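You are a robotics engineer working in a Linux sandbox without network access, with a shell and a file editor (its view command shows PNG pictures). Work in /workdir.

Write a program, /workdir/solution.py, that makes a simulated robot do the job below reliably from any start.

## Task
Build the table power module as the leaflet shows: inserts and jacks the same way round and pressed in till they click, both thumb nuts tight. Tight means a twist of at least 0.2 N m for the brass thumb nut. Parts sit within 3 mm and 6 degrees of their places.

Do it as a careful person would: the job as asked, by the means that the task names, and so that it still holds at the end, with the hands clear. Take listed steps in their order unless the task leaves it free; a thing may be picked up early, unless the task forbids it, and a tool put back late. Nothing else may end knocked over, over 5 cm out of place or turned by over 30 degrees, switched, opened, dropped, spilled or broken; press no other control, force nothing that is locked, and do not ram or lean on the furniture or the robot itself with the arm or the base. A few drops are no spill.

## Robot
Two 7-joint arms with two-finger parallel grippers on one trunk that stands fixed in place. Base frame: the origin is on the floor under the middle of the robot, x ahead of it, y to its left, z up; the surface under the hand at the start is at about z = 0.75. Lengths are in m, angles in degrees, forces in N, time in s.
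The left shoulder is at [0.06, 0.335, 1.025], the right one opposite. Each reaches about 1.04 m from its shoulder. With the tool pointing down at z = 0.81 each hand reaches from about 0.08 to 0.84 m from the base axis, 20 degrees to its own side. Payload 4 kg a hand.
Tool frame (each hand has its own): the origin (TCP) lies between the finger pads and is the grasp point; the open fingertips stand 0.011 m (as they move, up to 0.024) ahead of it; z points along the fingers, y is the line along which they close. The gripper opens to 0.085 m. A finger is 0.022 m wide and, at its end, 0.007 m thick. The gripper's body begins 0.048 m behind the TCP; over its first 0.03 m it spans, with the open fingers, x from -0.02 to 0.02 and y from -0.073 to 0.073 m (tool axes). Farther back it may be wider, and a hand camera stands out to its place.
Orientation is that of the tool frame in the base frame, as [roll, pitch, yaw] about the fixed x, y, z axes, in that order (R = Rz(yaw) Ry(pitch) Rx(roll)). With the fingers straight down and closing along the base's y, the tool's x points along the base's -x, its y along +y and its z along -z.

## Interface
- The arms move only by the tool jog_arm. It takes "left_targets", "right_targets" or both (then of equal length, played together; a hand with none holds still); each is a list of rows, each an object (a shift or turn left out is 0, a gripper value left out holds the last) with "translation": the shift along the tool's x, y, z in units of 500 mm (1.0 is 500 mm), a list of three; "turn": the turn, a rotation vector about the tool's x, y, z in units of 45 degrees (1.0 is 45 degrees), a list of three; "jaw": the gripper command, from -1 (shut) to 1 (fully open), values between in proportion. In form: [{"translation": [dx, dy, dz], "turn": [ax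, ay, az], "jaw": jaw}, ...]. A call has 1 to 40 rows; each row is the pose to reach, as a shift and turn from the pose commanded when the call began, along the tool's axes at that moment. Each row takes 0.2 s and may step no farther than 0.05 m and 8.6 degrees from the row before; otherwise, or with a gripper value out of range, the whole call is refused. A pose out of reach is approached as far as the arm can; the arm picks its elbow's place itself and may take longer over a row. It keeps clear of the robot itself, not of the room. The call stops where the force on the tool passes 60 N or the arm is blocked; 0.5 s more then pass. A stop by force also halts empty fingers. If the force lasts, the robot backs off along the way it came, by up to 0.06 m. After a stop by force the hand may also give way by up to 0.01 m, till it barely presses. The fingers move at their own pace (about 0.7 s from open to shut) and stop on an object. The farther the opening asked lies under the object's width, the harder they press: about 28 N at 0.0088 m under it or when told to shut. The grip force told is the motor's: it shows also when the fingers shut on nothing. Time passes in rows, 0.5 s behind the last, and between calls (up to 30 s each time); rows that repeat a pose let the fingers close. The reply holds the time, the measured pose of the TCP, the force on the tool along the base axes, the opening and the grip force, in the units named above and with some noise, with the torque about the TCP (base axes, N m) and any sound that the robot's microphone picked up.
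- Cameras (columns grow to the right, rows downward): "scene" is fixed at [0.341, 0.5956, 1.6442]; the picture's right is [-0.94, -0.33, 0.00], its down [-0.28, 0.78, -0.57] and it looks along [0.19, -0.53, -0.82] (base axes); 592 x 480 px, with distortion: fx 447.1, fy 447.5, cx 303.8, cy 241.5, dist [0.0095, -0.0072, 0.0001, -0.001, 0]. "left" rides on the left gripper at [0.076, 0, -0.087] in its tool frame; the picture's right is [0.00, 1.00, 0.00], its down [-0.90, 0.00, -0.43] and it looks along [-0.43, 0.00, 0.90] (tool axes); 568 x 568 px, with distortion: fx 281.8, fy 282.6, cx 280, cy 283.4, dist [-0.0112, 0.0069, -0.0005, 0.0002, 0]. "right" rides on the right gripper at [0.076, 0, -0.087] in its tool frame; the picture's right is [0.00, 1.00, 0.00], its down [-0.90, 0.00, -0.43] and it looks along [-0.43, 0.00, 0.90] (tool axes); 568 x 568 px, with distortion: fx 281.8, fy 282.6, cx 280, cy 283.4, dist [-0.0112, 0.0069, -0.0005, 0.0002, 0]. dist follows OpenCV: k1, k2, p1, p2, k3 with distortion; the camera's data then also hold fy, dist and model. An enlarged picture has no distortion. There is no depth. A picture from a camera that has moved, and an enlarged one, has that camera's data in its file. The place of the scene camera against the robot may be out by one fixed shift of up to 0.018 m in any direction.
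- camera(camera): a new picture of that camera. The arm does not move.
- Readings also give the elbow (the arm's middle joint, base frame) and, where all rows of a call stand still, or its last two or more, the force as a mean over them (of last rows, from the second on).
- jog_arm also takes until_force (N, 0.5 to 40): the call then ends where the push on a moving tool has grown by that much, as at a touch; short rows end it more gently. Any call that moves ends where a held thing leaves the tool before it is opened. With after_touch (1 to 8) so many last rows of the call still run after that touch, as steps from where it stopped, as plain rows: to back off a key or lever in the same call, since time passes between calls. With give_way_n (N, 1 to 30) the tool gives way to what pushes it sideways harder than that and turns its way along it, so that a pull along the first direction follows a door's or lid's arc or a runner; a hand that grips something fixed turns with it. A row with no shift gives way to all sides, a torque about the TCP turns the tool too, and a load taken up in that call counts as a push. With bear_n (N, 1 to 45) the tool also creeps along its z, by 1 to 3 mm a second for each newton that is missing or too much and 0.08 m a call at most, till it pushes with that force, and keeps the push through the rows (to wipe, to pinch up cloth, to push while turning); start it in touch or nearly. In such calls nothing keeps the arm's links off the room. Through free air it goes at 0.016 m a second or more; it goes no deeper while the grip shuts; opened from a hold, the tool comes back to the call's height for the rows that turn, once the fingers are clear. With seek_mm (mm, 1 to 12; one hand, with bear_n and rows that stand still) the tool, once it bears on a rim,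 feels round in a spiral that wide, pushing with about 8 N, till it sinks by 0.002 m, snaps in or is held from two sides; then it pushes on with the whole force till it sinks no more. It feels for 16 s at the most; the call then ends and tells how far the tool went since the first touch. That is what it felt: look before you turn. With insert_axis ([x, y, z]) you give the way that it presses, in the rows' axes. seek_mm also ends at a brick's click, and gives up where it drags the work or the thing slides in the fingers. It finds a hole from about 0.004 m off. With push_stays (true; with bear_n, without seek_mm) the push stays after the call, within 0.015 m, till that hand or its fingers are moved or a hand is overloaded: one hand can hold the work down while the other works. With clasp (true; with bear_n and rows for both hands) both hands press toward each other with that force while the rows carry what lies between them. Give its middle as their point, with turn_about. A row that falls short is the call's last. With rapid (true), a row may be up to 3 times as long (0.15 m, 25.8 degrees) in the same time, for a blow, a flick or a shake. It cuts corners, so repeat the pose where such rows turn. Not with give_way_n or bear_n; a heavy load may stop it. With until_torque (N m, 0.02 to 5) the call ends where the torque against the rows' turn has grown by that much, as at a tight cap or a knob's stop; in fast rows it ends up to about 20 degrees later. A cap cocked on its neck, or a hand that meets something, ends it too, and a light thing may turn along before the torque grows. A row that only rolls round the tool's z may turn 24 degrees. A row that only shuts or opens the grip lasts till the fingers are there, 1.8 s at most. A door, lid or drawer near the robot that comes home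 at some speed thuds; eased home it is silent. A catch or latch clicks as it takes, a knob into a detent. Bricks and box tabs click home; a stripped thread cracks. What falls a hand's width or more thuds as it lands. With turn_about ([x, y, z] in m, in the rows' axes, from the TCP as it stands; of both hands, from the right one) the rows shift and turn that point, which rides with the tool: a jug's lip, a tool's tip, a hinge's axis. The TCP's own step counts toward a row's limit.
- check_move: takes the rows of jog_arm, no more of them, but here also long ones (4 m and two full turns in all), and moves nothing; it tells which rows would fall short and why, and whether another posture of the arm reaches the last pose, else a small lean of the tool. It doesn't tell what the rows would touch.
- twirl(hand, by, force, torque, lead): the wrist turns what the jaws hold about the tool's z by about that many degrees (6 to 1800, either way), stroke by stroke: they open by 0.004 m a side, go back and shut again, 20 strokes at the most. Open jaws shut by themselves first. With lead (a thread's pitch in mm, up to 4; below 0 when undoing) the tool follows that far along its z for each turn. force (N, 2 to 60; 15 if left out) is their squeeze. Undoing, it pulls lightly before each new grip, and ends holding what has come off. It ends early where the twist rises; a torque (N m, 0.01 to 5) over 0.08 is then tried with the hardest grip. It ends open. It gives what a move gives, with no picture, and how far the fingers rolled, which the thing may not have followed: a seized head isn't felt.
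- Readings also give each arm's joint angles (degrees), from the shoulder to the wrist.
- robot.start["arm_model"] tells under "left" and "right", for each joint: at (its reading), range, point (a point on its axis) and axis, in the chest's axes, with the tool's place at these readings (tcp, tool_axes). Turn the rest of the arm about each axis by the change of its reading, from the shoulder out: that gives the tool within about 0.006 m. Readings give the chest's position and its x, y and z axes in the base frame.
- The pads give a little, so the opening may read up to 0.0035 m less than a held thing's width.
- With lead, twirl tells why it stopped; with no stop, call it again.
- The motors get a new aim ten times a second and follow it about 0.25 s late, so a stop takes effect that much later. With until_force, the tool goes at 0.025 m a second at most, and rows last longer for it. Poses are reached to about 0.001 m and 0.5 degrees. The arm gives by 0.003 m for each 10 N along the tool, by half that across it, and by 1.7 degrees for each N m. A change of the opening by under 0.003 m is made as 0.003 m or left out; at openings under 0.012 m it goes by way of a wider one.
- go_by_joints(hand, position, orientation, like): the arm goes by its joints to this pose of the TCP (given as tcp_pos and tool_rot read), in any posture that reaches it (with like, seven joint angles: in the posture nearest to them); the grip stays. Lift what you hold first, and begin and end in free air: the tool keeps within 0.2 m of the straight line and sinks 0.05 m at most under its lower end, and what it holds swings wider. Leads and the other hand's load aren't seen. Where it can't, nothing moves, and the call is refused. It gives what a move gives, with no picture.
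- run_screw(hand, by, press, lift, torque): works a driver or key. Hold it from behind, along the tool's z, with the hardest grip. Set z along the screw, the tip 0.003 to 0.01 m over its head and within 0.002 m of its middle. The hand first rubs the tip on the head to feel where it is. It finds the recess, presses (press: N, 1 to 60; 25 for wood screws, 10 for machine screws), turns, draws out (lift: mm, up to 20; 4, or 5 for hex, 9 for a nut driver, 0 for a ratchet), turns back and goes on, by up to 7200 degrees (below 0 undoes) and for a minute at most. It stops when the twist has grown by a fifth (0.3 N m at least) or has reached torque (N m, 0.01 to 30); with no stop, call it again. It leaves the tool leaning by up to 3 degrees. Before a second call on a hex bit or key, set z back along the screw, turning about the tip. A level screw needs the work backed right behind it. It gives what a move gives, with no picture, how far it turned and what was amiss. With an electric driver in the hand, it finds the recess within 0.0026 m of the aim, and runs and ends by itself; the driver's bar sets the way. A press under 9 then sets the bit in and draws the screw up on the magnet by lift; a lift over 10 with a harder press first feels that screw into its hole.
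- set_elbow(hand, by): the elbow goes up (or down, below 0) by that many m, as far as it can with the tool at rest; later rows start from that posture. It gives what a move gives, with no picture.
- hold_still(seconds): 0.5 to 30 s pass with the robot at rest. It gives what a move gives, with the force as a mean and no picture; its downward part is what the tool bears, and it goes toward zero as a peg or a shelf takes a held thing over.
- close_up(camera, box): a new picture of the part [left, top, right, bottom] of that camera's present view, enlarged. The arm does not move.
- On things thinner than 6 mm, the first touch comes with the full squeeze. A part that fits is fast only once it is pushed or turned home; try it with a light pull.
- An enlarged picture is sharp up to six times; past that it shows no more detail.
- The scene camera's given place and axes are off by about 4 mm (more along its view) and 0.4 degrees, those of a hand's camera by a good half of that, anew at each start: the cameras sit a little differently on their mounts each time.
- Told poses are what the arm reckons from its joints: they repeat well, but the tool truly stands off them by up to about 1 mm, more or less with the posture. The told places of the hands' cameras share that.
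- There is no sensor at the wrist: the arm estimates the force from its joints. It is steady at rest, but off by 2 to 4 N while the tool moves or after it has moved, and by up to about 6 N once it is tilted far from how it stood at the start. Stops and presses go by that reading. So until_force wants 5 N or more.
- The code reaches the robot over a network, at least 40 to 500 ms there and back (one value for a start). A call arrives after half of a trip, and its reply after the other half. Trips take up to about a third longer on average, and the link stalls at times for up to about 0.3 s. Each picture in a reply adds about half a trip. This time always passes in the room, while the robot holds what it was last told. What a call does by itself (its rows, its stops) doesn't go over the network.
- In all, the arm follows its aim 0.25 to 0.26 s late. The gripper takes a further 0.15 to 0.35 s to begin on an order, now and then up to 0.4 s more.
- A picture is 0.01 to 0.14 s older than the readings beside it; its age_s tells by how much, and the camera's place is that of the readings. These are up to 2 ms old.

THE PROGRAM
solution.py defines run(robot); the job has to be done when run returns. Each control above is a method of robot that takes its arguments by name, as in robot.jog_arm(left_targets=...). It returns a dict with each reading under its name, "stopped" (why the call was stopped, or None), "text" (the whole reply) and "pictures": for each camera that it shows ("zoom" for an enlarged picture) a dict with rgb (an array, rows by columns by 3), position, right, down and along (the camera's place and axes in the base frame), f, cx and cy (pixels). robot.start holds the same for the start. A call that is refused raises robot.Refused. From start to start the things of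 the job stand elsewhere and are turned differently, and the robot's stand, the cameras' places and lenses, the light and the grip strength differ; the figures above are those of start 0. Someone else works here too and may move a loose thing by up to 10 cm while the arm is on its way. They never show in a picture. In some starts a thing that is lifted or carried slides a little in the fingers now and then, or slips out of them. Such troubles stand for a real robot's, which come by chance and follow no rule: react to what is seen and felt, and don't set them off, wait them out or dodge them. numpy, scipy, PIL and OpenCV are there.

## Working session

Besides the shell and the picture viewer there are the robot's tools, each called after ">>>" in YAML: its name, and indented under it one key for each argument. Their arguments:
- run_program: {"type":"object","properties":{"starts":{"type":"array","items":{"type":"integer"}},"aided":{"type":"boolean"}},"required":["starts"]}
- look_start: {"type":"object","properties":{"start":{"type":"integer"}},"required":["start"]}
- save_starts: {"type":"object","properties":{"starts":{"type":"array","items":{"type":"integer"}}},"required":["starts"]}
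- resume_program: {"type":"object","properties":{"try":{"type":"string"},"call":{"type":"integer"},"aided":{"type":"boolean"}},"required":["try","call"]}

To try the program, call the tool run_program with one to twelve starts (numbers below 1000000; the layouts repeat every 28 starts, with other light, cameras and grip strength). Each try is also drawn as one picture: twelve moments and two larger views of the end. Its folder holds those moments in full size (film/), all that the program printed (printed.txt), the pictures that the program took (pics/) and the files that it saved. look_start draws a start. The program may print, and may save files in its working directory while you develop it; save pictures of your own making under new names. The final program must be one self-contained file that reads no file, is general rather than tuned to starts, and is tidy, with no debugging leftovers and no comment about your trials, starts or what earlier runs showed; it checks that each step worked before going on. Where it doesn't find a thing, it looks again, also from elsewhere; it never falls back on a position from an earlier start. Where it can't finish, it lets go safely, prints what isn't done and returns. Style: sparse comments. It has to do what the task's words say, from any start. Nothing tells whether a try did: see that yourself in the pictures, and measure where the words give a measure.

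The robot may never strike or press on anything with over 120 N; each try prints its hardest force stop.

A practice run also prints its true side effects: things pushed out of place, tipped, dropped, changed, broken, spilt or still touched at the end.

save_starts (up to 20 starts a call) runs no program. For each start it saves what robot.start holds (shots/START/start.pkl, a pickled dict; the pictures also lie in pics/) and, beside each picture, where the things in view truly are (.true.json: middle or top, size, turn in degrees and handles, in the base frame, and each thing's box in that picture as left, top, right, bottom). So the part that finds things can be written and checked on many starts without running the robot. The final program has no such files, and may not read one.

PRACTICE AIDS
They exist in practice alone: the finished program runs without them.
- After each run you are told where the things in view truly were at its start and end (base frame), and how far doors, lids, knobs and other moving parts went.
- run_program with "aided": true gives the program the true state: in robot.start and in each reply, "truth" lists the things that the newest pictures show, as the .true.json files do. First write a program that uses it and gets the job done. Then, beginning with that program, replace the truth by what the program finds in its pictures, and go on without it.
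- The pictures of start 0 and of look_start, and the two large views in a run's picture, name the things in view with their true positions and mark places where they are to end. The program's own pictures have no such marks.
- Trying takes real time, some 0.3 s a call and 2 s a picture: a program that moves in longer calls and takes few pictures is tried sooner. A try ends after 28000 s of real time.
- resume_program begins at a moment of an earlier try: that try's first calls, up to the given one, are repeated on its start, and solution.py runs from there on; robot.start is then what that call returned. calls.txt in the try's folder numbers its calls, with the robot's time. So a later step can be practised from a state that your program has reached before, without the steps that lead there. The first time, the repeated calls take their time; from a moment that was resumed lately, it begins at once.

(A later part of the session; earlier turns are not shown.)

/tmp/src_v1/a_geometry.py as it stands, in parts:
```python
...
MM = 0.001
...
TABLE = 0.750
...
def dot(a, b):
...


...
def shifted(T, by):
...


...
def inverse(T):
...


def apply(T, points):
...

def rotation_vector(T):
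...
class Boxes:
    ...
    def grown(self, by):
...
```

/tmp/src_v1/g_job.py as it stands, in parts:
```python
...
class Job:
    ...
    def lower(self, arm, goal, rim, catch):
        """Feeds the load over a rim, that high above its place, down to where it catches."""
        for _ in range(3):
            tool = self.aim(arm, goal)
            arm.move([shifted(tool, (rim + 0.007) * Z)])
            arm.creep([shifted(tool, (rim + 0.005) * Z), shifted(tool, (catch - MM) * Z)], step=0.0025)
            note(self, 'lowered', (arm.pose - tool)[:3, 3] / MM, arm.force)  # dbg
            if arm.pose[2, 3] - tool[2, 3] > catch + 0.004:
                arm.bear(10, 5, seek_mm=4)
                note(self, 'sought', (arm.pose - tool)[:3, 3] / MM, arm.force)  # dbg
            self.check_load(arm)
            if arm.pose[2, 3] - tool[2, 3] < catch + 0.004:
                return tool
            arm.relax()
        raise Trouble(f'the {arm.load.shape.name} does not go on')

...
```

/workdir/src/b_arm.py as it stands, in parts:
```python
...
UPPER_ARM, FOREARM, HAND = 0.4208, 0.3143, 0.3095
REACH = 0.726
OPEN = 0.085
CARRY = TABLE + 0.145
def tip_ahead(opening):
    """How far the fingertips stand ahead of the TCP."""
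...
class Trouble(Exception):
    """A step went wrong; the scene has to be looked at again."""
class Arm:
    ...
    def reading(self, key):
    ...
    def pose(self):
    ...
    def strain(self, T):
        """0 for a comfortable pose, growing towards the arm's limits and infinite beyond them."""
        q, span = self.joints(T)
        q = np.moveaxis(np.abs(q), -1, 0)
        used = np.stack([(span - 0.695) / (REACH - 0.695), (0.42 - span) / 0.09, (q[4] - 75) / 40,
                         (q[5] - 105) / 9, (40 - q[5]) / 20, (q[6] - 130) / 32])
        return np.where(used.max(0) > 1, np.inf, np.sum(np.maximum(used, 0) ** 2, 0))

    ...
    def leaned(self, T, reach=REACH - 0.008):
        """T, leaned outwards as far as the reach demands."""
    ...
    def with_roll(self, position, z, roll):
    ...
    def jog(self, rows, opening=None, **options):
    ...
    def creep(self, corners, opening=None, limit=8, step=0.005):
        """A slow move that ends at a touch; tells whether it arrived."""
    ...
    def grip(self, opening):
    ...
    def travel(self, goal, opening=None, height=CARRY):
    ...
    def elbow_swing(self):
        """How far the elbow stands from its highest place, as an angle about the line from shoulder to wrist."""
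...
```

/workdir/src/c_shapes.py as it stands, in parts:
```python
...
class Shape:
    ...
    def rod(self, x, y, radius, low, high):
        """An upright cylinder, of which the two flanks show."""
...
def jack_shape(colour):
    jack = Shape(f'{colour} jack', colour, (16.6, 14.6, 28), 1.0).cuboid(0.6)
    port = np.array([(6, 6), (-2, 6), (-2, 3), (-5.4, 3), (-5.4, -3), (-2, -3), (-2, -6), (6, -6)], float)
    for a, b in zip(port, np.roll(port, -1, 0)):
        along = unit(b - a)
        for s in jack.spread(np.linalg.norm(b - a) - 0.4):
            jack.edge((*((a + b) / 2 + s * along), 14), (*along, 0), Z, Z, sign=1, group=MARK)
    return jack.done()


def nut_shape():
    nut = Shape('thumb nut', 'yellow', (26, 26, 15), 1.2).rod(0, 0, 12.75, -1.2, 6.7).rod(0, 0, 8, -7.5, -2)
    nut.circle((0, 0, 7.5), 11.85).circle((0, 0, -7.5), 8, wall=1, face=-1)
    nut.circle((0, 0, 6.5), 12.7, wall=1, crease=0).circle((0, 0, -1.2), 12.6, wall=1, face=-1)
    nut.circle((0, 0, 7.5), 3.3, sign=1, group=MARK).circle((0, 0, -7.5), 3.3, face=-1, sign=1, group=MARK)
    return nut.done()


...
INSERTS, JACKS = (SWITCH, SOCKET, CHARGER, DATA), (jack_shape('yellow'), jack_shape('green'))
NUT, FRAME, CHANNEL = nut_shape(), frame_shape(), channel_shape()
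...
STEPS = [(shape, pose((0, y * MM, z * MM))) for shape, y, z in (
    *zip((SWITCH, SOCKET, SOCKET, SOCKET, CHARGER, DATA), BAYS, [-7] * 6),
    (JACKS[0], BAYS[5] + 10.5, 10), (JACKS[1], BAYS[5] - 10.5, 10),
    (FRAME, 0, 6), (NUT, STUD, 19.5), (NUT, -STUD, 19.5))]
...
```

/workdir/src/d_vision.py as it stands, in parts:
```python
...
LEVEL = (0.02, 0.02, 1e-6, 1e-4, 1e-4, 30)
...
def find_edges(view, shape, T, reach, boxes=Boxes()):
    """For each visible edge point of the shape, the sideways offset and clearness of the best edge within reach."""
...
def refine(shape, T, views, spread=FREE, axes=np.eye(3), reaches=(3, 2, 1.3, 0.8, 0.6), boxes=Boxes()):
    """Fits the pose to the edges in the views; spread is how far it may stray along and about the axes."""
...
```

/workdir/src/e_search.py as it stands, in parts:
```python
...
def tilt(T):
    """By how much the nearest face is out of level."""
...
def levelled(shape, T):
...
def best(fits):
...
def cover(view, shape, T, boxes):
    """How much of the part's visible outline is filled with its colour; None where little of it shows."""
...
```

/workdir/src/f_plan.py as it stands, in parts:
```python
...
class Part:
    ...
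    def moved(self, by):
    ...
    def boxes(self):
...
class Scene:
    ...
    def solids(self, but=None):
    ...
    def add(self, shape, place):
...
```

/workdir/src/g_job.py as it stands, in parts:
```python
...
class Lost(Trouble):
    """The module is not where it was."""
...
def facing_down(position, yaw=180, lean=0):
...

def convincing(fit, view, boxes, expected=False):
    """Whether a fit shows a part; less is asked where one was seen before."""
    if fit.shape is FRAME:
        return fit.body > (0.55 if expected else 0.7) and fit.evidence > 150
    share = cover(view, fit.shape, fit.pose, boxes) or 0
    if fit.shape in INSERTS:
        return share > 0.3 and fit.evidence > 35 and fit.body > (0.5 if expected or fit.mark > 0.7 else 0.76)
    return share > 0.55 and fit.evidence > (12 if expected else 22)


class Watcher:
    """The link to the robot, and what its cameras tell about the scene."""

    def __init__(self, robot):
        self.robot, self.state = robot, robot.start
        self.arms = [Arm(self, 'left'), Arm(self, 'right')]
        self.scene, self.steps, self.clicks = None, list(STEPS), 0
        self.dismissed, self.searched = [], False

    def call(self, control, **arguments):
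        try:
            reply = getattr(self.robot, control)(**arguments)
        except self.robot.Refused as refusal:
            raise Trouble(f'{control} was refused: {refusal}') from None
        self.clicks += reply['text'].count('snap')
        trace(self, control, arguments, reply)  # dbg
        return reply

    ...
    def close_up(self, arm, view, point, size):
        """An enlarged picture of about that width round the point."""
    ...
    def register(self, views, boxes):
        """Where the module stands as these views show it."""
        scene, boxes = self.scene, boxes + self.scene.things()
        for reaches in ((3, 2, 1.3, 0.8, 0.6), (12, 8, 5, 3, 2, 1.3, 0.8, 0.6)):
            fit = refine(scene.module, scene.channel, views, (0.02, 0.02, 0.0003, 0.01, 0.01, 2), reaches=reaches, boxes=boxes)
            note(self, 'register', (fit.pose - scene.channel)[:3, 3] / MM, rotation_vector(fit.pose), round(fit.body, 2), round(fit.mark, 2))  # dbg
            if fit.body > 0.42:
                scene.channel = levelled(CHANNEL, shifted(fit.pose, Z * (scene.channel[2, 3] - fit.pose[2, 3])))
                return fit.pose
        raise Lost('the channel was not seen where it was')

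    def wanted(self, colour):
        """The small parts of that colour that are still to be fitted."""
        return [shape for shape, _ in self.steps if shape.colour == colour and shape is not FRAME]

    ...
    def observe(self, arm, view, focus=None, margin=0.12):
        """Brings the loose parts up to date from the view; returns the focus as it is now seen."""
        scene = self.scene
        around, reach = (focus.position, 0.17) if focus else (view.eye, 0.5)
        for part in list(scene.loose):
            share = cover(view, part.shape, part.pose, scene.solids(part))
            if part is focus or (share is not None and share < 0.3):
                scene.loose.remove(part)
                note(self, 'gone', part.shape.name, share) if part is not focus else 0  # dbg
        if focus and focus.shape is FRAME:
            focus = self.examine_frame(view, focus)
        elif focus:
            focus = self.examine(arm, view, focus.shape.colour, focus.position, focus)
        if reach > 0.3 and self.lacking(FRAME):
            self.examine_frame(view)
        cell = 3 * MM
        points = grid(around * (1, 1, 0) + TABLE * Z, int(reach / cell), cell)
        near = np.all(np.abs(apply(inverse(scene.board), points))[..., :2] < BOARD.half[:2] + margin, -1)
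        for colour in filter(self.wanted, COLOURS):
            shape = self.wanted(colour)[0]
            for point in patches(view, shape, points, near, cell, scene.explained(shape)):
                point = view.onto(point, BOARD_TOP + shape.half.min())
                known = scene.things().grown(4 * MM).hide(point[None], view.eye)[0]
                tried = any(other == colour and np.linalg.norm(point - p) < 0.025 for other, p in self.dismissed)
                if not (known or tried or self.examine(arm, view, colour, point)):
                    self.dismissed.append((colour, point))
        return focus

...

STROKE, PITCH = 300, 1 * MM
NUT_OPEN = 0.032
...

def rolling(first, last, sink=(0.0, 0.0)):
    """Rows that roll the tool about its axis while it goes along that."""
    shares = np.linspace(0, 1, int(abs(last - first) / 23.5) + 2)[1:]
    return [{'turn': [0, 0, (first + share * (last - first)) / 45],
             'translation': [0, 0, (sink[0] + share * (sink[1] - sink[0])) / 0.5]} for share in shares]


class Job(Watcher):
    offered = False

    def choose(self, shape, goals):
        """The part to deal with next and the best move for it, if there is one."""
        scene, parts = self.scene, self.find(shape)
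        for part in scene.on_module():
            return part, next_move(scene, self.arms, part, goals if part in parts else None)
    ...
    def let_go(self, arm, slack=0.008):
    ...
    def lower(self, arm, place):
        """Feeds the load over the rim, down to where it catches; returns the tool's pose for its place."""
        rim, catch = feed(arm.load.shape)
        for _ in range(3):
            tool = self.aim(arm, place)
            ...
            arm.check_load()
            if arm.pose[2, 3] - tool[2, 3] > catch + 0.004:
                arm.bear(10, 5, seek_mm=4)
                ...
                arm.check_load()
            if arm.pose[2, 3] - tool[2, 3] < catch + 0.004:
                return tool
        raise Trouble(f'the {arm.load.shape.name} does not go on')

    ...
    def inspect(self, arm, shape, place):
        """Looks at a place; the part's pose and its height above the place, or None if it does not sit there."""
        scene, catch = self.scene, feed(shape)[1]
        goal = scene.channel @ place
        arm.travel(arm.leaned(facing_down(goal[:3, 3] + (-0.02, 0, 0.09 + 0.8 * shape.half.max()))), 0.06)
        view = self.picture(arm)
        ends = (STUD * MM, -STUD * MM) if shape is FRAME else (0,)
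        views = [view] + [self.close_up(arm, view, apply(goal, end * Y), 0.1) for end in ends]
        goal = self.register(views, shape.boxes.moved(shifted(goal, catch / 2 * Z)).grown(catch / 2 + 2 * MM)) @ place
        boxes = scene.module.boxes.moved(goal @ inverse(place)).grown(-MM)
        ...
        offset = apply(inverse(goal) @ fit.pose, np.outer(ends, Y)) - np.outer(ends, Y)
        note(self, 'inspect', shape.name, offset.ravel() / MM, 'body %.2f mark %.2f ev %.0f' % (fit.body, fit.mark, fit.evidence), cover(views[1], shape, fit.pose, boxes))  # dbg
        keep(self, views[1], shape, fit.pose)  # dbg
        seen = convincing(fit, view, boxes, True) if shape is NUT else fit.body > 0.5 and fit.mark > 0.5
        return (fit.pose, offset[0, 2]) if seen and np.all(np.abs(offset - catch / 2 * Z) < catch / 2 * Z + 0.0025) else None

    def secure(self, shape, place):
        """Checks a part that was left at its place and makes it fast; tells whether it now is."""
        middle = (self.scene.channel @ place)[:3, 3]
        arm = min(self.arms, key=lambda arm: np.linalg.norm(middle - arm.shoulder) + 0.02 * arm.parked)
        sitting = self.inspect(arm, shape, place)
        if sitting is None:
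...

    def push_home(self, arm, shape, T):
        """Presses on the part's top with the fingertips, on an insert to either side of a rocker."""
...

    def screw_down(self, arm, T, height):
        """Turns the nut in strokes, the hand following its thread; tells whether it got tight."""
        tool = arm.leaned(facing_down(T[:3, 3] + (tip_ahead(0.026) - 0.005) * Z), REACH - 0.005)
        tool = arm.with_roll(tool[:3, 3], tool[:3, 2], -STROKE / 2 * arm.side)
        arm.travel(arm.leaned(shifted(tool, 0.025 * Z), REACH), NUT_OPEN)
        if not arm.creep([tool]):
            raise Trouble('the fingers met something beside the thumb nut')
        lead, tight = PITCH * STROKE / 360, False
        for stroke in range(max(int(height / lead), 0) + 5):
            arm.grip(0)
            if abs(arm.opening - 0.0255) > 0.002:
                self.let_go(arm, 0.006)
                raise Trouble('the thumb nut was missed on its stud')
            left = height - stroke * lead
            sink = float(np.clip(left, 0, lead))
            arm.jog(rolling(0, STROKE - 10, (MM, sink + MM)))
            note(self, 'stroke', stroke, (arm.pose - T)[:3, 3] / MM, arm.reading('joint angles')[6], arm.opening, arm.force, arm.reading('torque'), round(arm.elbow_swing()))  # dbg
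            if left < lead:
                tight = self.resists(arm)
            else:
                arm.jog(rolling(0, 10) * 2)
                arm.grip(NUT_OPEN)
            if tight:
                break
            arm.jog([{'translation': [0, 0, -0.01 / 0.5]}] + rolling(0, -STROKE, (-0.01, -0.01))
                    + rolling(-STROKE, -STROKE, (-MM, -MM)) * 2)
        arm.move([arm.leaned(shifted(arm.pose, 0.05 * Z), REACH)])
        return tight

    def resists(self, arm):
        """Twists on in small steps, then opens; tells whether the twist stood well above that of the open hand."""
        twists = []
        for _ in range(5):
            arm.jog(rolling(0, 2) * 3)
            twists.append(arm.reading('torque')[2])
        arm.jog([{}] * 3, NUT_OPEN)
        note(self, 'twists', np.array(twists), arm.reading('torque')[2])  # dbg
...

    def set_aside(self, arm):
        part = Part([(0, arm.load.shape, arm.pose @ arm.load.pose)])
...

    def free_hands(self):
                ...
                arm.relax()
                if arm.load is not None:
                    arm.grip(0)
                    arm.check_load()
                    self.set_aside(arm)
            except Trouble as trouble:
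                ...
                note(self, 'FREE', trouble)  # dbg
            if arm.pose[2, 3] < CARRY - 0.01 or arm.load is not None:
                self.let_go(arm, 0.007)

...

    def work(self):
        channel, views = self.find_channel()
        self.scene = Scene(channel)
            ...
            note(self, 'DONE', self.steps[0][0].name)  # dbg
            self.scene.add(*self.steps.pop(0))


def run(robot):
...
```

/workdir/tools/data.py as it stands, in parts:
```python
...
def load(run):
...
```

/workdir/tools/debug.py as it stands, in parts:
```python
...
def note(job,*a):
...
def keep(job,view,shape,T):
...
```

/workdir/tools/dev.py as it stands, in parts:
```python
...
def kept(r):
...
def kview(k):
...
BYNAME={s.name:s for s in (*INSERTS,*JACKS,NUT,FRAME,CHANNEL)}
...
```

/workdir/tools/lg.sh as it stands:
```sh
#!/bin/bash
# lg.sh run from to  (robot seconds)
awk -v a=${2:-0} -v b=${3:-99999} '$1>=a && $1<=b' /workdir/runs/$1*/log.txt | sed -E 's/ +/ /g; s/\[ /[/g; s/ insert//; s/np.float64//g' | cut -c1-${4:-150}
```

View /workdir/view/a.png

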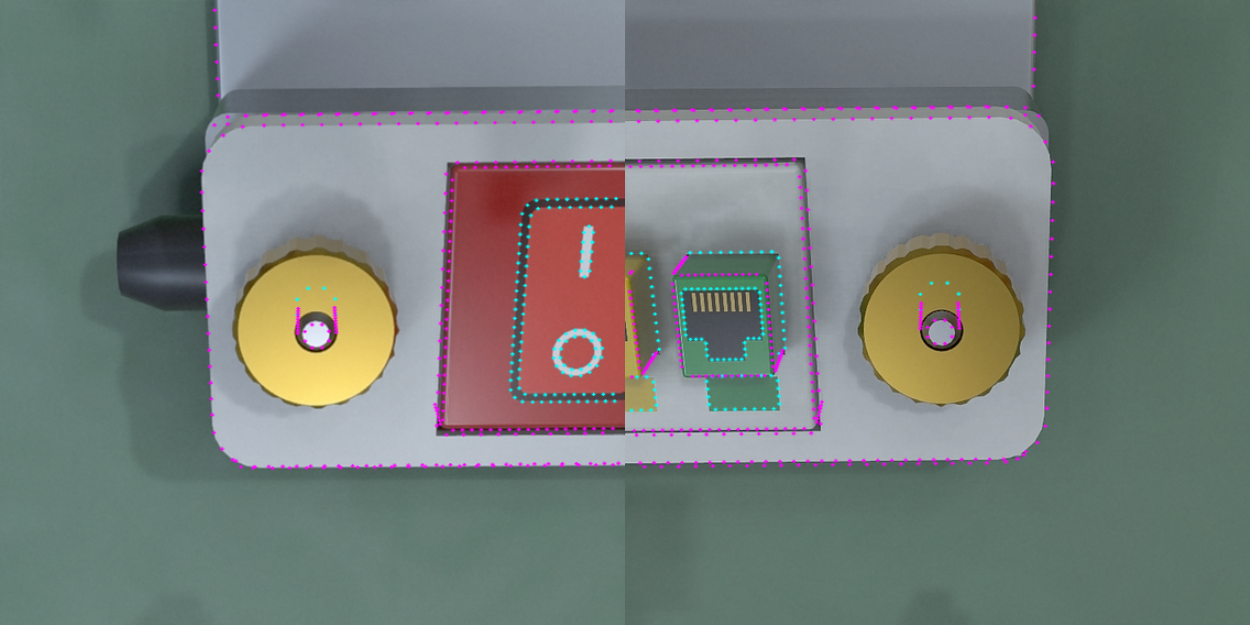

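```bash
cd /workdir && tools/lg.sh 016_start224 | grep -B5 -A7 "TROUBLE the fingers met" | cut -c1-135 | head -32; python3 - <<'EOF'
import re,glob,numpy as np
B=[]
for f in sorted(glob.glob('/workdir/runs/016*/log.txt')):
    L=open(f).read().split('\n'); out=[]; name=''
    for i,l in enumerate(L):
        if ' plan ' in l: name=l.split('plan ')[1].split()[0]
        if ' held ' in l and ' held [' in L[i-1]:
            v=[float(x) for x in re.findall(r'-?\d+\.\d*',l)]; u=[float(x) for x in re.findall(r'-?\d+\.\d*',L[i-1])]
            out.append('%s(%.1f,%.1f|%.1f,%.1f,%.0f)'%(name[:2],u[0],u[2],v[0],v[2],v[4]))
        if ' sought ' in l: out.append('SEEK')
        if ' register ' in l: B.append([float(x) for x in l.split()[-2:]])
    print(f[14:26],*out)
print(np.percentile(B,[0,2,5,10,50],axis=0).T)
EOF
grep -h "pressed" runs/016*/log.txt | awk '{print $NF}' | sort | uniq -c;  grep -h "heard" runs/016*/log.txt | sed 's/.*heard: //' | cut -c1-8 | sort | uniq -c; grep -h "END" runs/016*/log.txt
```

```text
 180 #83 examine socket [523.52 314.56 777. ] tilt 0 body 0.75 mark 0.92 ev 150 0.8753
 180 #84 examine thumb nut [461.42 383.31 765.5 ] tilt 0 body 0.83 mark 1.00 ev 70 0.9944
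 180 #84 plan socket left final tilts 0 0 cost 1.4 0.013 [3. 38. 0. 101. -0. 41. 118.]
 188 #86 > jog_arm ["stopped in row 12 (left hand): the force on the tool changed by as much as was asked; the commanded pose now lies 
 192 #87 > jog_arm ["stopped in row 2 (left hand): the force on the tool changed by as much as was asked; the commanded pose now lies o
 194 #87 TROUBLE the fingers met something beside the socket
 202 #92 gone thumb nut 0.0217
 202 #93 examine socket [590.46 314.65 777. ] tilt 0 body 0.81 mark 0.97 ev 167 1.0
 208 #95 gone charger 0.2329
 208 #96 examine socket [590.61 314.58 777. ] tilt 0 body 0.87 mark 0.97 ev 176 0.8664
 208 #97 examine charger [531.82 445.37 777. ] tilt 0 body 0.92 mark 0.91 ev 144 0.3215
 208 #98 examine thumb nut [461.5 383.03 765.5 ] tilt 0 body 0.89 mark 1.00 ev 78 1.0
 208 #98 plan socket left final tilts 0 0 cost 1.2 0.013 [2. 45. 0. 87. -0. 49. -70.]
--
1194 #537 register [-0.25 0.12 0.49] [-0. 0. -0.48] 0.7 0.6
1194 #537 inspect thumb nut [0.07 -0.41 -2.36] body 0.64 mark 0.47 ev 74 0.904
1203 #540 > set_elbow ['right hand out of reach, approached as far as the arm can: row 1']
1205 #541 > jog_arm ["stopped in row 7 (right hand): the force on the tool changed by as much as was asked; the commanded pose now lies
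1208 #542 > jog_arm ["stopped in row 2 (right hand): the force on the tool changed by as much as was asked; the commanded pose now lies
1209 #542 TROUBLE the fingers met something beside the thumb nut
1219 #548 register [-0.1 -0.13 0.39] [-0. 0. -0.47] 0.66 0.59
1219 #548 inspect thumb nut [0.05 -0.4 -2.33] body 0.63 mark 0.60 ev 76 0.9009
1237 #553 stroke 0 [-0.46 -0.03 19.34] -100.4 0.0261 [-3.9 -1.2 1.7] [0.07 -0.19 0.09] -66
1248 #559 twists [0.13 0.06 0. -0.02 -0.02] -0.06
1260 #562 stroke 1 [-0.46 -0.33 19.54] -103.3 0.0261 [-2.4 -1.1 2.9] [0.23 -0.03 0.15] -57
1269 #568 twists [0.12 0. 0.04 0.16 -0.02] -0.06
1282 #571 stroke 2 [-0.16 -0.13 19.54] -108.0 0.0261 [-4.3 -1.3 2.5] [0.09 -0.1 0.19] -47
016_start224 sw(0.2,1.0|-0.1,1.5,1) so(-0.8,1.1|-0.9,1.3,0) so(-0.2,0.7|-0.2,0.8,-0) so(-0.3,0.7|-0.4,0.8,-0) SEEK ch(0.0,1.1|-0.2,1.5,0) da(1.9,0.5|2.0,0.3,0) ye(-1.0,-0.4|-2.2,1.4,1) gr(-0.2,0.0|-1.1,1.6,1) fa(2.0,0.4|2.0,0.1,-0) th(0.3,-0.5|1.0,-1.4,0) th(-0.5,-1.1|0.3,-2.2,-1)
016_start225 sw(0.1,0.2|0.0,0.3,0) SEEK so(0.6,-0.7|0.8,-0.8,0) SEEK so(0.8,2.9|-0.3,5.2,1) SEEK so(0.4,3.0|-0.5,4.1,-0) so(0.3,0.1|0.3,0.2,0) ch(1.0,0.1|-1.6,7.1,1) da(-1.9,-0.1|-2.1,0.2,0) ye(0.6,0.7|-1.2,3.7,1) gr(-0.6,-0.3|-1.1,0.4,1) fa(1.6,-0.3|3.3,-0.1,0) th(0.1,-0.6|1.7,-2.6,1)
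016_start226 sw(-0.8,-0.5|-0.8,-0.5,0) so(-0.4,0.5|-0.5,0.7,0) so(-0.1,0.1|-0.2,0.2,0) so(0.2,0.8|0.1,1.1,1) ch(-0.1,0.1|-0.3,0.4,1) da(-0.7,-0.3|-0.7,-0.3,0) ye(0.0,0.3|-0.6,1.3,0) gr(0.1,0.2|-0.3,0.8,0) fa(-0.0,0.0|-0.1,-0.0,-0) th(0.1,-0.7|1.6,-2.5,1) th(0.1,-0.7|1.5,-2.3,-0)
016_start227 sw(0.2,1.0|-0.0,1.5,1) so(0.2,0.2|0.2,0.2,0) so(-0.2,0.1|-0.3,0.3,1) so(-0.0,1.8|-0.2,2.1,0) ch(-0.1,-0.1|-0.2,-0.1,0) da(-1.1,0.6|-1.3,1.0,0)
016_start228 sw(-0.4,-0.2|-0.5,-0.1,0) so(-0.9,0.5|-1.1,0.8,1) SEEK so(-0.5,0.7|-0.6,0.8,-0) so(1.1,1.1|1.0,1.2,0) ch(-0.7,0.1|-0.8,0.2,0) da(0.3,-0.1|0.3,-0.1,0)
016_start229 sw(-0.8,0.0|-0.9,0.1,0) so(-0.3,1.2|-1.1,2.6,0) SEEK so(-0.3,-0.1|-0.4,-0.0,-0) so(-0.3,0.7|-0.4,0.8,0) ch(-0.3,0.6|-0.3,0.6,-0) da(-0.3,0.5|-0.4,0.6,0) ye(0.4,0.3|-0.7,1.9,2) gr(0.1,0.4|-0.3,1.0,-0) fa(-1.7,-0.9|-1.3,-0.3,0) th(0.1,-0.0|1.0,-1.1,1) th(-0.3,-0.9|0.7,-2.1,0)
[[0.2  0.56 0.61 0.65 0.71]
 [0.03 0.26 0.57 0.6  0.84]]
      9 0
     44 1
      2 pop']
     44 snap']
      1 thud', '
      3 thud']
1511 #692 END cpu 117
1876 #1087 END cpu 279
 865 #456 END cpu 61
1099 #690 END cpu 260
1854 #880 END cpu 247
1679 #745 END cpu 230
```

```bash
cd /workdir && tools/lg.sh 016_start225 60 330 | grep -v "examine\|set_elbow\|snap" | cut -c1-128 | head -90
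```

```text
 67 #34 cal right [-0.41 0.4 5.23] [0.26 0.14 0.06] [657.61 -50.79 796. ] [0.76 0.73 0.73 0.75 0.74 0.73 0.71]
 80 #41 plan switch right [432.61 70. 769. ] tilts 15 15 cost 10.4 0.013 [21. 65. 0. 46. -1. 54. 4.]
 88 #44 grip 0.0449 0.045 [-2.03 -0.57 3.45] 28.7
 97 #48 put [432.31 69.84 768.21] [-0.31 -0.16 -0.79] [1.1 -0.4 2.5]
 110 #55 plan switch left final tilts 0 0 cost 1.5 0.013 [35. 38. 0. 103. 0. 39. 24.]
 118 #58 grip 0.0451 0.045 [-0.13 -0.23 -0.37] 28.8
 125 #63 held [0.05 -1.1 0.22] [-0. -0. 0.] body 0.94 mark 0.97 ev 201
 125 #63 held [0.03 -1.1 0.27] [-0. 0.02 0. ] body 0.94 mark 0.97 ev 201
 125 #63 register [0.21 2.68 -0.01] [-0. -0. 0.07] 0.7 0.86
 127 #65 > jog_arm ["stopped in row 6 (left hand): the force on the tool changed by as much as was asked; the commanded pose now
 129 #66 > jog_arm ["stopped in row 5 (left hand): the force on the tool changed by as much as was asked; the commanded pose now
 130 #66 lowered [-0.07 0.04 24.78] [0. -0.1 0.02] [-0.1 -1.2 0.9]
 130 #67 > jog_arm ['the left tool went since the first touch: [0.0001, -0.0007, -0.0222]', 'stopped in row 5 (left hand): it sa
 136 #67 sought [-0.17 -0.66 2.28] [1.1 -0.7 0.8]
 138 #68 pressed [658.9 71. 821. ] [-8.4 1.7 27.1] 1
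 143 #71 DONE switch
 147 #74 plan socket left final tilts 0 0 cost 1.1 0.013 [-1. 63. 0. 45. 0. 72. -109.]
 156 #77 grip 0.0449 0.045 [0.04 0.3 -0.77] 28.8
 159 #81 held [0.57 -0.52 -0.67] [-0. 0. -0.] body 0.91 mark 0.99 ev 151
 159 #81 held [0.76 -0.52 -0.81] [-0. 0.4 0. ] body 0.92 mark 0.99 ev 152
 159 #81 register [0.51 -0.17 0.33] [-0. -0. 0.06] 0.74 0.94
 161 #83 > jog_arm ["stopped in row 16 (left hand): the force on the tool changed by as much as was asked; the commanded pose no
 166 #84 lowered [-0.37 0.09 7.03] [-0.2 -0.1 0.14] [-0.1 -1. 8. ]
 166 #85 > jog_arm ['the left tool went since the first touch: [0.0014, -0.0003, 0.0002]', 'stopped in row 5 (left hand): it san
 173 #85 sought [1.03 -0.31 7.43] [2.8 -1.7 1.6]
 174 #89 held [0.8 0.43 2.94] [0. -0. -0.] body 0.56 mark 0.75 ev 72
 174 #89 held [-0.3 0.34 5.19] [-0. 0.78 0. ] body 0.95 mark 0.99 ev 157
 174 #89 register [0.96 -0.23 0.15] [-0. -0. -0.04] 0.76 0.91
 176 #91 > jog_arm ["stopped in row 9 (left hand): the force on the tool changed by as much as was asked; the commanded pose now
 178 #92 > jog_arm ["stopped in row 5 (left hand): the force on the tool changed by as much as was asked; the commanded pose now
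 180 #92 lowered [-0.32 -0.36 23.53] [-0.02 -0.3 0.05] [0.4 -0.5 -1.2]
 180 #93 > jog_arm ['the left tool went since the first touch: [0.0005, -0.0001, -0.0009]']
 199 #93 sought [0.58 -0.56 1.03] [-1.4 -1.5 6.5]
 202 #95 pressed [660. 23.9 823.9] [-7.6 3.4 27.6] 1
 205 #98 DONE socket
 208 #101 plan socket left final tilts 0 0 cost 1.9 0.013 [2. 48. 0. 79. 0. 53. -38.]
 216 #104 grip 0.0449 0.045 [-0.6 -0.44 -0.27] 28.6
 219 #108 held [0.42 -0.93 2.97] [-0. 0. 0.] body 0.75 mark 0.98 ev 131
 219 #108 held [-0.46 -1.01 4.13] [0. -0.3 -0. ] body 0.94 mark 0.99 ev 156
 219 #108 register [1.45 0.21 0.62] [-0. -0. 0.55] 0.71 0.95
 225 #110 lowered [-0.82 -0.11 1.56] [0. 0. 0.05] [2.3 -2.2 4.2]
 227 #111 pressed [660.8 -25.1 824.8] [-7.2 2.9 28.2] 1
 231 #115 DONE socket
 241 #119 plan socket right final tilts 14 0 cost 1.4 0.013 [56. 54. 0. 68. 14. 50. -60.]
 249 #122 grip 0.0449 0.045 [0.38 -0.41 0.12] 29.5
 253 #126 held [0.34 -0.76 0.11] [-0. 0. 0.] body 0.89 mark 0.97 ev 146
 253 #126 held [0.35 -0.77 0.16] [-0. 0.26 0. ] body 0.89 mark 0.98 ev 146
 253 #126 register [-0.66 -2.27 0.15] [0. -0. 0.4] 0.7 0.71
 259 #128 lowered [0.31 -0.02 2.17] [0.2 -0.4 0. ] [0.6 1. 1.5]
 261 #129 pressed [659.6 -74.4 820.6] [-9.6 -4.1 28.2] 1
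 265 #132 DONE socket
 272 #136 plan charger left [435.09 0. 769. ] tilts 0 0 cost 9.9 0.013 [6. 40. 0. 100. -0. 39. -32.]
 280 #139 grip 0.0449 0.045 [0.5 0.69 0.13] 28.9
 287 #142 put [435.13 -0.17 769.5 ] [0.04 -0.17 0.5 ] [-0.1 -1. 2.9]
 297 #148 plan charger right final tilts 0 0 cost 1.6 0.013 [42. 42. 0. 94. 0. 44. -132.]
 304 #151 grip 0.0449 0.045 [-0.11 -0.33 -0.67] 29.1
 313 #157 held [1.01 -0.05 0.11] [-0. 0. 0.] body 0.53 mark 0.29 ev 6
 313 #157 held [-1.65 0.72 7.14] [0. 0.9 0. ] body 0.92 mark 1.00 ev 123
 313 #157 register [0.09 0.22 -0.17] [0. -0. 0.35] 0.77 0.96
 315 #159 > jog_arm ["stopped in row 9 (right hand): the force on the tool changed by as much as was asked; the commanded pose n
 320 #160 lowered [0.12 -0.29 2.66] [-0.4 -0.3 0.06] [-0.1 -4.4 1.9]
 323 #161 pressed [660.1 -120.6 826.4] [-9.6 -8.2 26.9] 1
 326 #164 DONE charger
 329 #167 plan data right final tilts 0 0 cost 1.2 0.013 [-4. 39. 0. 99. -0. 42. 29.]
```

```bash
cd /workdir && grep -h -B1 -A2 "pressed.* 0$" runs/016*/log.txt | sed -E 's/ +/ /g' | cut -c1-110 | grep -v "snap\|^--" | head -40; cat > /tmp/t10.py <<'EOF'
exec(open('/workdir/tools/dev.py').read())
# radial offsets of nut rings and jack faces at rested poses
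R={}
for r in sorted(glob.glob('runs/016*')):
    seen=set()
    for k in kept(r):
        s=BYNAME[k['shape']]
        if s not in (NUT,*JACKS) or k['file'] is None: continue
        T=k['T']; v=kview(k)
        if np.linalg.norm(v.eye-T[:3,3])>0.27 or T[2,3]>0.77 or tilt(T)>0.5: continue
        key=(s.name,tuple((T[:2,3]*100).round()))
        if key in seen: continue
        seen.add(key)
        e=find_edges(v,s,T,0.8*MM)
        loc=apply(inverse(T),e['points']); out=e['across']@T[:3,:3]
        if s is NUT:
            rad=np.hypot(loc[:,0],loc[:,1]); sg=np.sign(dot(out[:,:2],loc[:,:2])); hor=np.hypot(out[:,0],out[:,1])
            for i in np.where((e['clear']>0.6)&(hor>0.95))[0]: R.setdefault(('nut',round(rad[i]/MM,2),round(loc[i,2]/MM) if abs(rad[i]/MM-12.75)>0.01 else 0),[]).append(e['offset'][i]*sg[i]/MM)
        else:
            ax=np.abs(out).argmax(1)
            for i in np.where((e['clear']>0.6)&(np.abs(out).max(1)>0.9))[0]:
                a=ax[i]; R.setdefault(('jack',int(e['group'][i]),int(a),round(loc[i,a]/MM) if e['group'][i] else 0),[]).append(e['offset'][i]*np.sign(out[i,a]*loc[i,a])/MM)
for k in sorted(R): print(k,len(R[k]),np.percentile(R[k],[25,50,75]))
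EOF
python3 /tmp/t10.py
```

```text
 119 #51 lowered [ 0.06 -0.03 1.8 ] [ 0.1 -0. 0.19] [-1.4 -1.3 1.4]
 122 #52 pressed [607.3 169.7 817.8] [-8.9 1.3 27.7] 0
 124 #53 pressed [607.4 169.7 817.8] [-11.6 2.3 35.7] 0
 132 #59 register [ 0.13 -0.29 -0.03] [-0. 0. -0.03] 0.62 0.91
 132 #59 inspect switch insert [-0.22 0.28 0.83] body 0.91 mark 0.78 ev 326 0.9913
 336 #157 lowered [0.21 0.49 1.68] [ 0. -0. 0.16] [-1.8 4. 4.2]
 339 #158 pressed [605.8 -22.3 821.1] [-9.8 10.2 28.1] 0
 341 #159 pressed [605.4 -22.9 817.9] [-11.3 10.8 35.6] 1
 98 #51 lowered [-0.18 0.05 2.32] [-0.3 -0.2 -0.05] [-0.3 1.8 -0.3]
 100 #52 pressed [606.7 117.5 818.5] [-9.4 -6. 28.1] 0
 102 #53 pressed [606.7 117.6 818.4] [-10.3 -7.8 34.9] 0
 116 #62 register [-1.7 -0.69 -0.09] [-0. -0. -0.11] 0.69 0.96
 116 #62 inspect switch insert [-0.34 0.19 1.33] body 0.94 mark 0.76 ev 326 0.946
 150 #80 lowered [ 0.39 -0.07 1.46] [ 0.1 -0.1 0.2] [ 3.4 -0.2 -0.3]
 153 #81 pressed [606.6 71.2 817.7] [-6. 4.6 27.9] 0
 155 #82 pressed [606.7 71.1 817.7] [-8.7 5.9 35.4] 0
 162 #88 register [ 0.28 -0.05 0.23] [ 0. 0. -0.09] 0.7 0.9
 162 #88 inspect socket insert [-0.39 0.15 0.77] body 0.96 mark 0.78 ev 274 0.9942
 222 #102 lowered [ 0.38 -0.25 3.01] [0.2 0.2 0.16] [-0.6 -0.3 1.5]
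 224 #103 pressed [658.4 174.2 818.2] [-11.1 3.5 27.4] 0
 227 #104 pressed [658.6 174.1 818.2] [-13.8 4.5 34.7] 0
 234 #110 register [-0.04 -0.21 0.4 ] [ 0. -0. -0.12] 0.73 0.75
 234 #110 inspect socket insert [-0.29 -0.04 0.64] body 0.86 mark 0.83 ev 262 1.0
('jack', 0, 0, 0) 1856 [-0.1  -0.02  0.06]
('jack', 0, 1, 0) 502 [-0.1  -0.02  0.04]
('jack', 0, 2, 0) 264 [-0.01  0.08  0.15]
('jack', 1, 0, -5) 101 [-0.16 -0.11  0.  ]
('jack', 1, 0, -2) 99 [-0.13 -0.09  0.02]
('jack', 1, 0, 6) 178 [-0.11 -0.05  0.05]
('jack', 1, 1, -6) 80 [-0.31 -0.23 -0.06]
('jack', 1, 1, -3) 30 [-0.24 -0.14  0.01]
('jack', 1, 1, 3) 27 [-0.16 -0.1  -0.07]
('jack', 1, 1, 6) 64 [-0.21 -0.14 -0.1 ]
('nut', np.float64(3.3), 7) 63 [-0.11 -0.01  0.06]
('nut', np.float64(3.3), 8) 27 [-0.09  0.02  0.11]
('nut', np.float64(11.85), 7) 272 [0.09 0.16 0.28]
('nut', np.float64(11.85), 8) 117 [0.1  0.18 0.3 ]
('nut', np.float64(12.6), -1) 169 [-0.21 -0.02  0.14]
('nut', np.float64(12.7), 6) 142 [-0.1   0.06  0.21]
('nut', np.float64(12.7), 7) 61 [-0.12 -0.04  0.21]
('nut', np.float64(12.75), 0) 95 [0.03 0.15 0.3 ]
```

```bash
cd /workdir && cat > /tmp/ed.py <<'EOF'
class Ed:
    def __init__(s,f): s.p='/workdir/src/'+f; s.s=open(s.p).read()
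    def rep(s,a,b):
        assert s.s.count(a)==1,(s.s.count(a),a); s.s=s.s.replace(a,b); return s
    def span(s,a,b,new):
        assert s.s.count(a)==1,a; i=s.s.index(a); j=s.s.index(b,i+1) if b else len(s.s); s.s=s.s[:i]+new+s.s[j:]; return s
    def save(s): open(s.p,'w').write(s.s)
EOF
cp /tmp/ed.py tools/ed.py; python3 - <<'EOF'
exec(open('/workdir/tools/ed.py').read())
e=Ed('c_shapes.py')
e.rep("[(6, 6), (-2, 6), (-2, 3), (-5.4, 3), (-5.4, -3), (-2, -3), (-2, -6), (6, -6)], float)","[(5.95, 5.8), (-1.9, 5.8), (-1.9, 2.9), (-5.3, 2.9)])\n    port = np.vstack([port, port[::-1] * (1, -1)])")
e.rep("rod(0, 0, 12.75, -1.2, 6.7)","rod(0, 0, 12.9, -1.2, 6.7)").rep("(0, 0, 7.5), 11.85)","(0, 0, 7.5), 12.05)").rep("(0, 0, 6.5), 12.7,","(0, 0, 6.5), 12.8,")
e.save()
e=Ed('b_arm.py')
e.rep('''        used = np.stack([(span - 0.695) / (REACH - 0.695), (0.42 - span) / 0.09, (q[4] - 75) / 40,
                         (q[5] - 105) / 9, (40 - q[5]) / 20, (q[6] - 130) / 32])
''','''        across = -self.side * (T[..., 1, 3] - HAND * T[..., 1, 2])
        used = np.stack([(span - 0.695) / (REACH - 0.695), (0.42 - span) / 0.09, (q[4] - 75) / 40,
                         (q[5] - 105) / 9, (40 - q[5]) / 20, (q[6] - 130) / 32, (across - 0.15) / 0.13])
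''')
e.save()
e=Ed('g_job.py')
e.span("def convincing(","class Watcher",'''def convincing(fit, view, boxes, expected=False):
    """Whether a fit shows a part; less is asked where one was seen before, and glare may hide its colour."""
    if fit.shape is FRAME:
        return fit.body > (0.55 if expected else 0.7) and fit.evidence > 150
    share = cover(view, fit.shape, fit.pose, boxes) or 0
    if fit.shape in INSERTS:
        marked = fit.mark > 0.7 and fit.evidence > 80
        return fit.evidence > 35 and fit.body > (0.5 if expected or marked else 0.76) and (marked or share > 0.3)
    sharp = fit.body > 0.7 and fit.evidence > (25 if expected else 42)
    return (sharp and (expected or share > 0.12)) or (share > 0.5 and fit.evidence > (12 if expected else 22))


''')
e.rep("self.scene, self.steps, self.clicks = None, list(STEPS), 0","self.scene, self.steps, self.clicks, self.pops = None, list(STEPS), 0, 0")
e.rep("        self.clicks += reply['text'].count('snap')\n","        sounds = ' '.join(line for line in reply['text'].splitlines() if line.startswith('heard'))\n        self.clicks, self.pops = self.clicks + sounds.count('snap'), self.pops + sounds.count('pop')\n")
e.span("        for reaches in ((3, 2, 1.3, 0.8, 0.6), (12","    def wanted",'''
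        def fitted(shift, *reaches):
            return refine(scene.module, shifted(scene.channel, shift * MM * Y), views, (0.02, 0.02, 3e-4, 0.01, 0.01, 2),
                          reaches=(*reaches, 3, 2, 1.3, 0.8, 0.6), boxes=boxes)

        fit = fitted(0, 4)
        if fit.body < 0.55 or fit.mark < 0.5:
            note(self, 'register first', fit.body, fit.mark)  # dbg
            fit = best([fit] + [fitted(shift, 12, 8, 5) for shift in range(-30, 31, 10)])
        note(self, 'register', fit.pose[:3, 3] / MM, rotation_vector(fit.pose)[2], round(fit.body, 2), round(fit.mark, 2))  # dbg
        if fit.body < 0.42:
            raise Lost('the channel was not seen where it was')
        scene.channel = levelled(CHANNEL, shifted(fit.pose, Z * (scene.channel[2, 3] - fit.pose[2, 3])))
        return fit.pose

''')
e.span("            share = cover(view, part.shape, part.pose, scene.solids(part))","        if focus and focus.shape is FRAME",'''            if part is focus or vanished(part, view, scene.solids(part)):
                scene.loose.remove(part)
                note(self, 'gone', part.shape.name) if part is not focus else 0  # dbg
''')
e.rep("class Watcher:",'''def vanished(part, view, boxes):
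    """Whether the view shows the part's place, but neither its colour nor its outline there."""
    share = cover(view, part.shape, part.pose, boxes)
    return share is not None and share < 0.3 and refine(part.shape, part.pose, [view], LEVEL, boxes=boxes).body < 0.5


class Watcher:''')
e.span("STROKE, PITCH = ","def rolling",'''STROKE, LEAD = 180, 0.5 * MM
NUT_OPEN = 0.036


def feed(shape):
    """Heights over its place at which a part meets the rim, has surely passed it, and comes to rest unpressed."""
    return {FRAME: (0.028, 0.008, 0), NUT: (0.016, 0.011, 0.006)}.get(
        shape, (0.026, 0.014, 0.002) if shape in INSERTS else (0.016, 0.008, 0.002))


''')
e.span("def rolling","class Job",'''def row(roll=0.0, sink=0.0, opening=None):
    """A row that rolls the tool about its axis and moves it along that."""
    jaw = {} if opening is None else {'jaw': 2 * opening / OPEN - 1}
    return {'turn': [0, 0, roll / 45], 'translation': [0, 0, sink / 0.5], **jaw}


''')
e.rep("rim, catch = feed(arm.load.shape)","rim, passed, catch = feed(arm.load.shape)").rep("> catch + 0.004:","> passed:").rep("< catch + 0.004:\n                return tool","< passed:\n                return")
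e.rep("down to where it catches; returns the tool's pose for its place.","down to where it catches.")
e.rep("scene, catch = self.scene, feed(shape)[1]","scene, catch = self.scene, feed(shape)[2]")
e.rep("        arm.travel(arm.leaned(facing_down(goal[:3, 3] + (-0.02, 0, 0.09 + 0.8 * shape.half.max()))), 0.06)\n",
"        offset = (-0.03, 0, 0.23) if shape is FRAME else (0.02, 0, 0.085 - place[2, 3])\n        arm.travel(arm.leaned(facing_down(goal[:3, 3] + offset)), 0.06)\n")
e.rep("views = [view] + [self.close_up(arm, view, apply(goal, end * Y), 0.1) for end in ends]","views = [self.close_up(arm, view, apply(goal, end * Y), 0.1) for end in ends]")
e.rep("goal = self.register(views, shape.boxes.moved(shifted(goal, catch / 2 * Z)).grown(catch / 2 + 2 * MM)) @ place",
"goal = self.register([view] + views, shape.boxes.moved(shifted(goal, catch / 2 * Z)).grown(catch / 2 + MM)) @ place")
e.rep("cover(views[1], shape","cover(views[0], shape").rep("keep(self, views[1], shape, fit.pose)","keep(self, views[0], shape, fit.pose)")
e.rep("return (fit.pose, offset[0, 2]) if seen and np.all(np.abs(offset - catch / 2 * Z) < catch / 2 * Z + 0.0025) else None",
"near = np.all(np.abs(offset - catch / 2 * Z) < catch / 2 * Z + 0.003)\n        return (fit.pose, offset[0, 2]) if seen and near else None")
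e.span("    def screw_down(","    def set_aside",'''    def screw_down(self, arm, T, height):
        """Turns the nut in half turns, by its upper rim so as to pass over the jack; tells whether it got tight."""
        tool = arm.leaned(facing_down(T[:3, 3] + (tip_ahead(0.026) + 1.5 * MM) * Z), REACH - 0.005)
        tool = arm.with_roll(tool[:3, 3], tool[:3, 2], -STROKE / 2 * arm.side)
        arm.travel(arm.leaned(shifted(tool, 0.025 * Z), REACH), NUT_OPEN)
        if not arm.creep([tool]):
            raise Trouble('the fingers met something beside the thumb nut')
        arm.grip(0)
        strokes, tight = max(round(height / LEAD), 0), False
        for stroke in range(strokes + 7):
            if abs(arm.opening - 0.0255) > 0.002:
                self.let_go(arm, 0.008)
                raise Trouble('the thumb nut was missed on its stud')
            last = STROKE - 32 * (stroke > strokes)
            arm.jog([row(angle, 2 * LEAD * angle / last) for angle in np.linspace(0, last, 9)[1:]])
            note(self, 'stroke', stroke, (arm.pose - T)[:3, 3] / MM, arm.reading('joint angles')[6], arm.opening, arm.force, arm.reading('torque')[2], round(arm.elbow_swing()))  # dbg
            tight = stroke > strokes and self.resists(arm)
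            if tight:
                break
            again = -LEAD if stroke < strokes else -2 * LEAD
            arm.jog([row(opening=NUT_OPEN)] + [row(angle, -0.01) for angle in np.linspace(0, -STROKE, 9)]
                    + [row(-STROKE, again)] * 2 + [row(-STROKE, again, 0)])
        self.let_go(arm, 0.01)
        return tight

    def resists(self, arm):
        """Twists on in steps over a flute of the nut, then opens; tells whether the twist was well over the least."""
        twists = []
        for _ in range(8):
            arm.jog([row(4)])
            twists.append(arm.reading('torque')[2])
        arm.jog([{}] * 2, NUT_OPEN)
        note(self, 'twists', np.array(twists), arm.reading('torque')[2])  # dbg
        return np.sort(twists)[-2] - arm.reading('torque')[2] > 0.22

''')
e.rep('''            if arm.pose[2, 3] < CARRY - 0.01 or arm.load is not None:
''','''            if arm.load is not None:
                arm.creep([shifted(arm.pose, (TABLE + 0.02 - arm.pose[2, 3]) * Z)])
            if arm.pose[2, 3] < CARRY - 0.01 or arm.load is not None:
''')
e.rep('''            self.scene.add(*self.steps.pop(0))
''','''            self.scene.add(*self.steps.pop(0))
            self.press_again()
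''')
e.rep('''    def work(self):
''','''    def press_again(self):
        """After the sound of a catch letting go, presses on what was fitted until that has clicked back."""
        for shape, place in reversed(self.scene.built):
            if self.pops > 0 and shape not in (FRAME, NUT):
                T = self.scene.channel @ place
                self.pops -= self.push_home(self.nearer_arm(T[:3, 3]), shape, T)
        self.pops = 0

    def work(self):
''')
e.rep('''        middle = (self.scene.channel @ place)[:3, 3]
        arm = min(self.arms, key=lambda arm: np.linalg.norm(middle - arm.shoulder) + 0.02 * arm.parked)
''','''        arm = self.nearer_arm((self.scene.channel @ place)[:3, 3])
''')
e.rep('''    def secure(self''','''    def nearer_arm(self, point):
        return min(self.arms, key=lambda arm: np.linalg.norm(point - arm.shoulder) + 0.02 * arm.parked)

    def secure(self''')
e.save()
EOF
tools/build.sh dev; grep -n "face frame\|lowered\|DONE" runs/016_start226/log.txt | tail -12 | cut -c1-80; sed -n '283,287p' runs/016_start226/calls.txt | cut -c1-150; grep -n "pop" runs/016_start224/log.txt | cut -c1-100
```

```text
1793 solution.py
96: 314 #180 lowered [ 0.25 -0.06  1.72] [-0.1   0.2   0.17] [ 0.4 -0.1  0.8]
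99: 320 #184 DONE yellow jack
133: 454 #259 lowered [-0.26  0.48  0.95] [ 0.1  -0.1  -0.03] [ 1.6 -2.4  4.4]
136: 459 #263 DONE green jack
138: 461 #265 plan face frame left final tilts 0 0 cost 0.2 0.013 [ 24.  39.   0
144: 483 #276 lowered [ 0.84 -0.09  0.04] [-0.1  -0.1  -0.02] [ 1.  -0.8 -0.8]
146: 489 #282 inspect face frame [-0.33  0.17  1.29  0.42  0.17 -0.03] body 0.96
147: 489 #282 DONE face frame
154: 507 #294 lowered [ 0.18 -0.09  5.63] [ 0.1  -0.1  -0.01] [-0.3 -0.9  1.2]
172: 654 #363 DONE thumb nut
179: 676 #376 lowered [-0.96  0.03  5.69] [-0.2   0.1   0.06] [-2.5  3.3  5.1]
199: 860 #455 DONE thumb nut
283 493.6 s jog_arm
284 493.7 s camera
285 493.9 s close_up
286 496.4 s jog_arm
287 499.3 s jog_arm
217:1138 #513    > jog_arm ['heard: pop']
```

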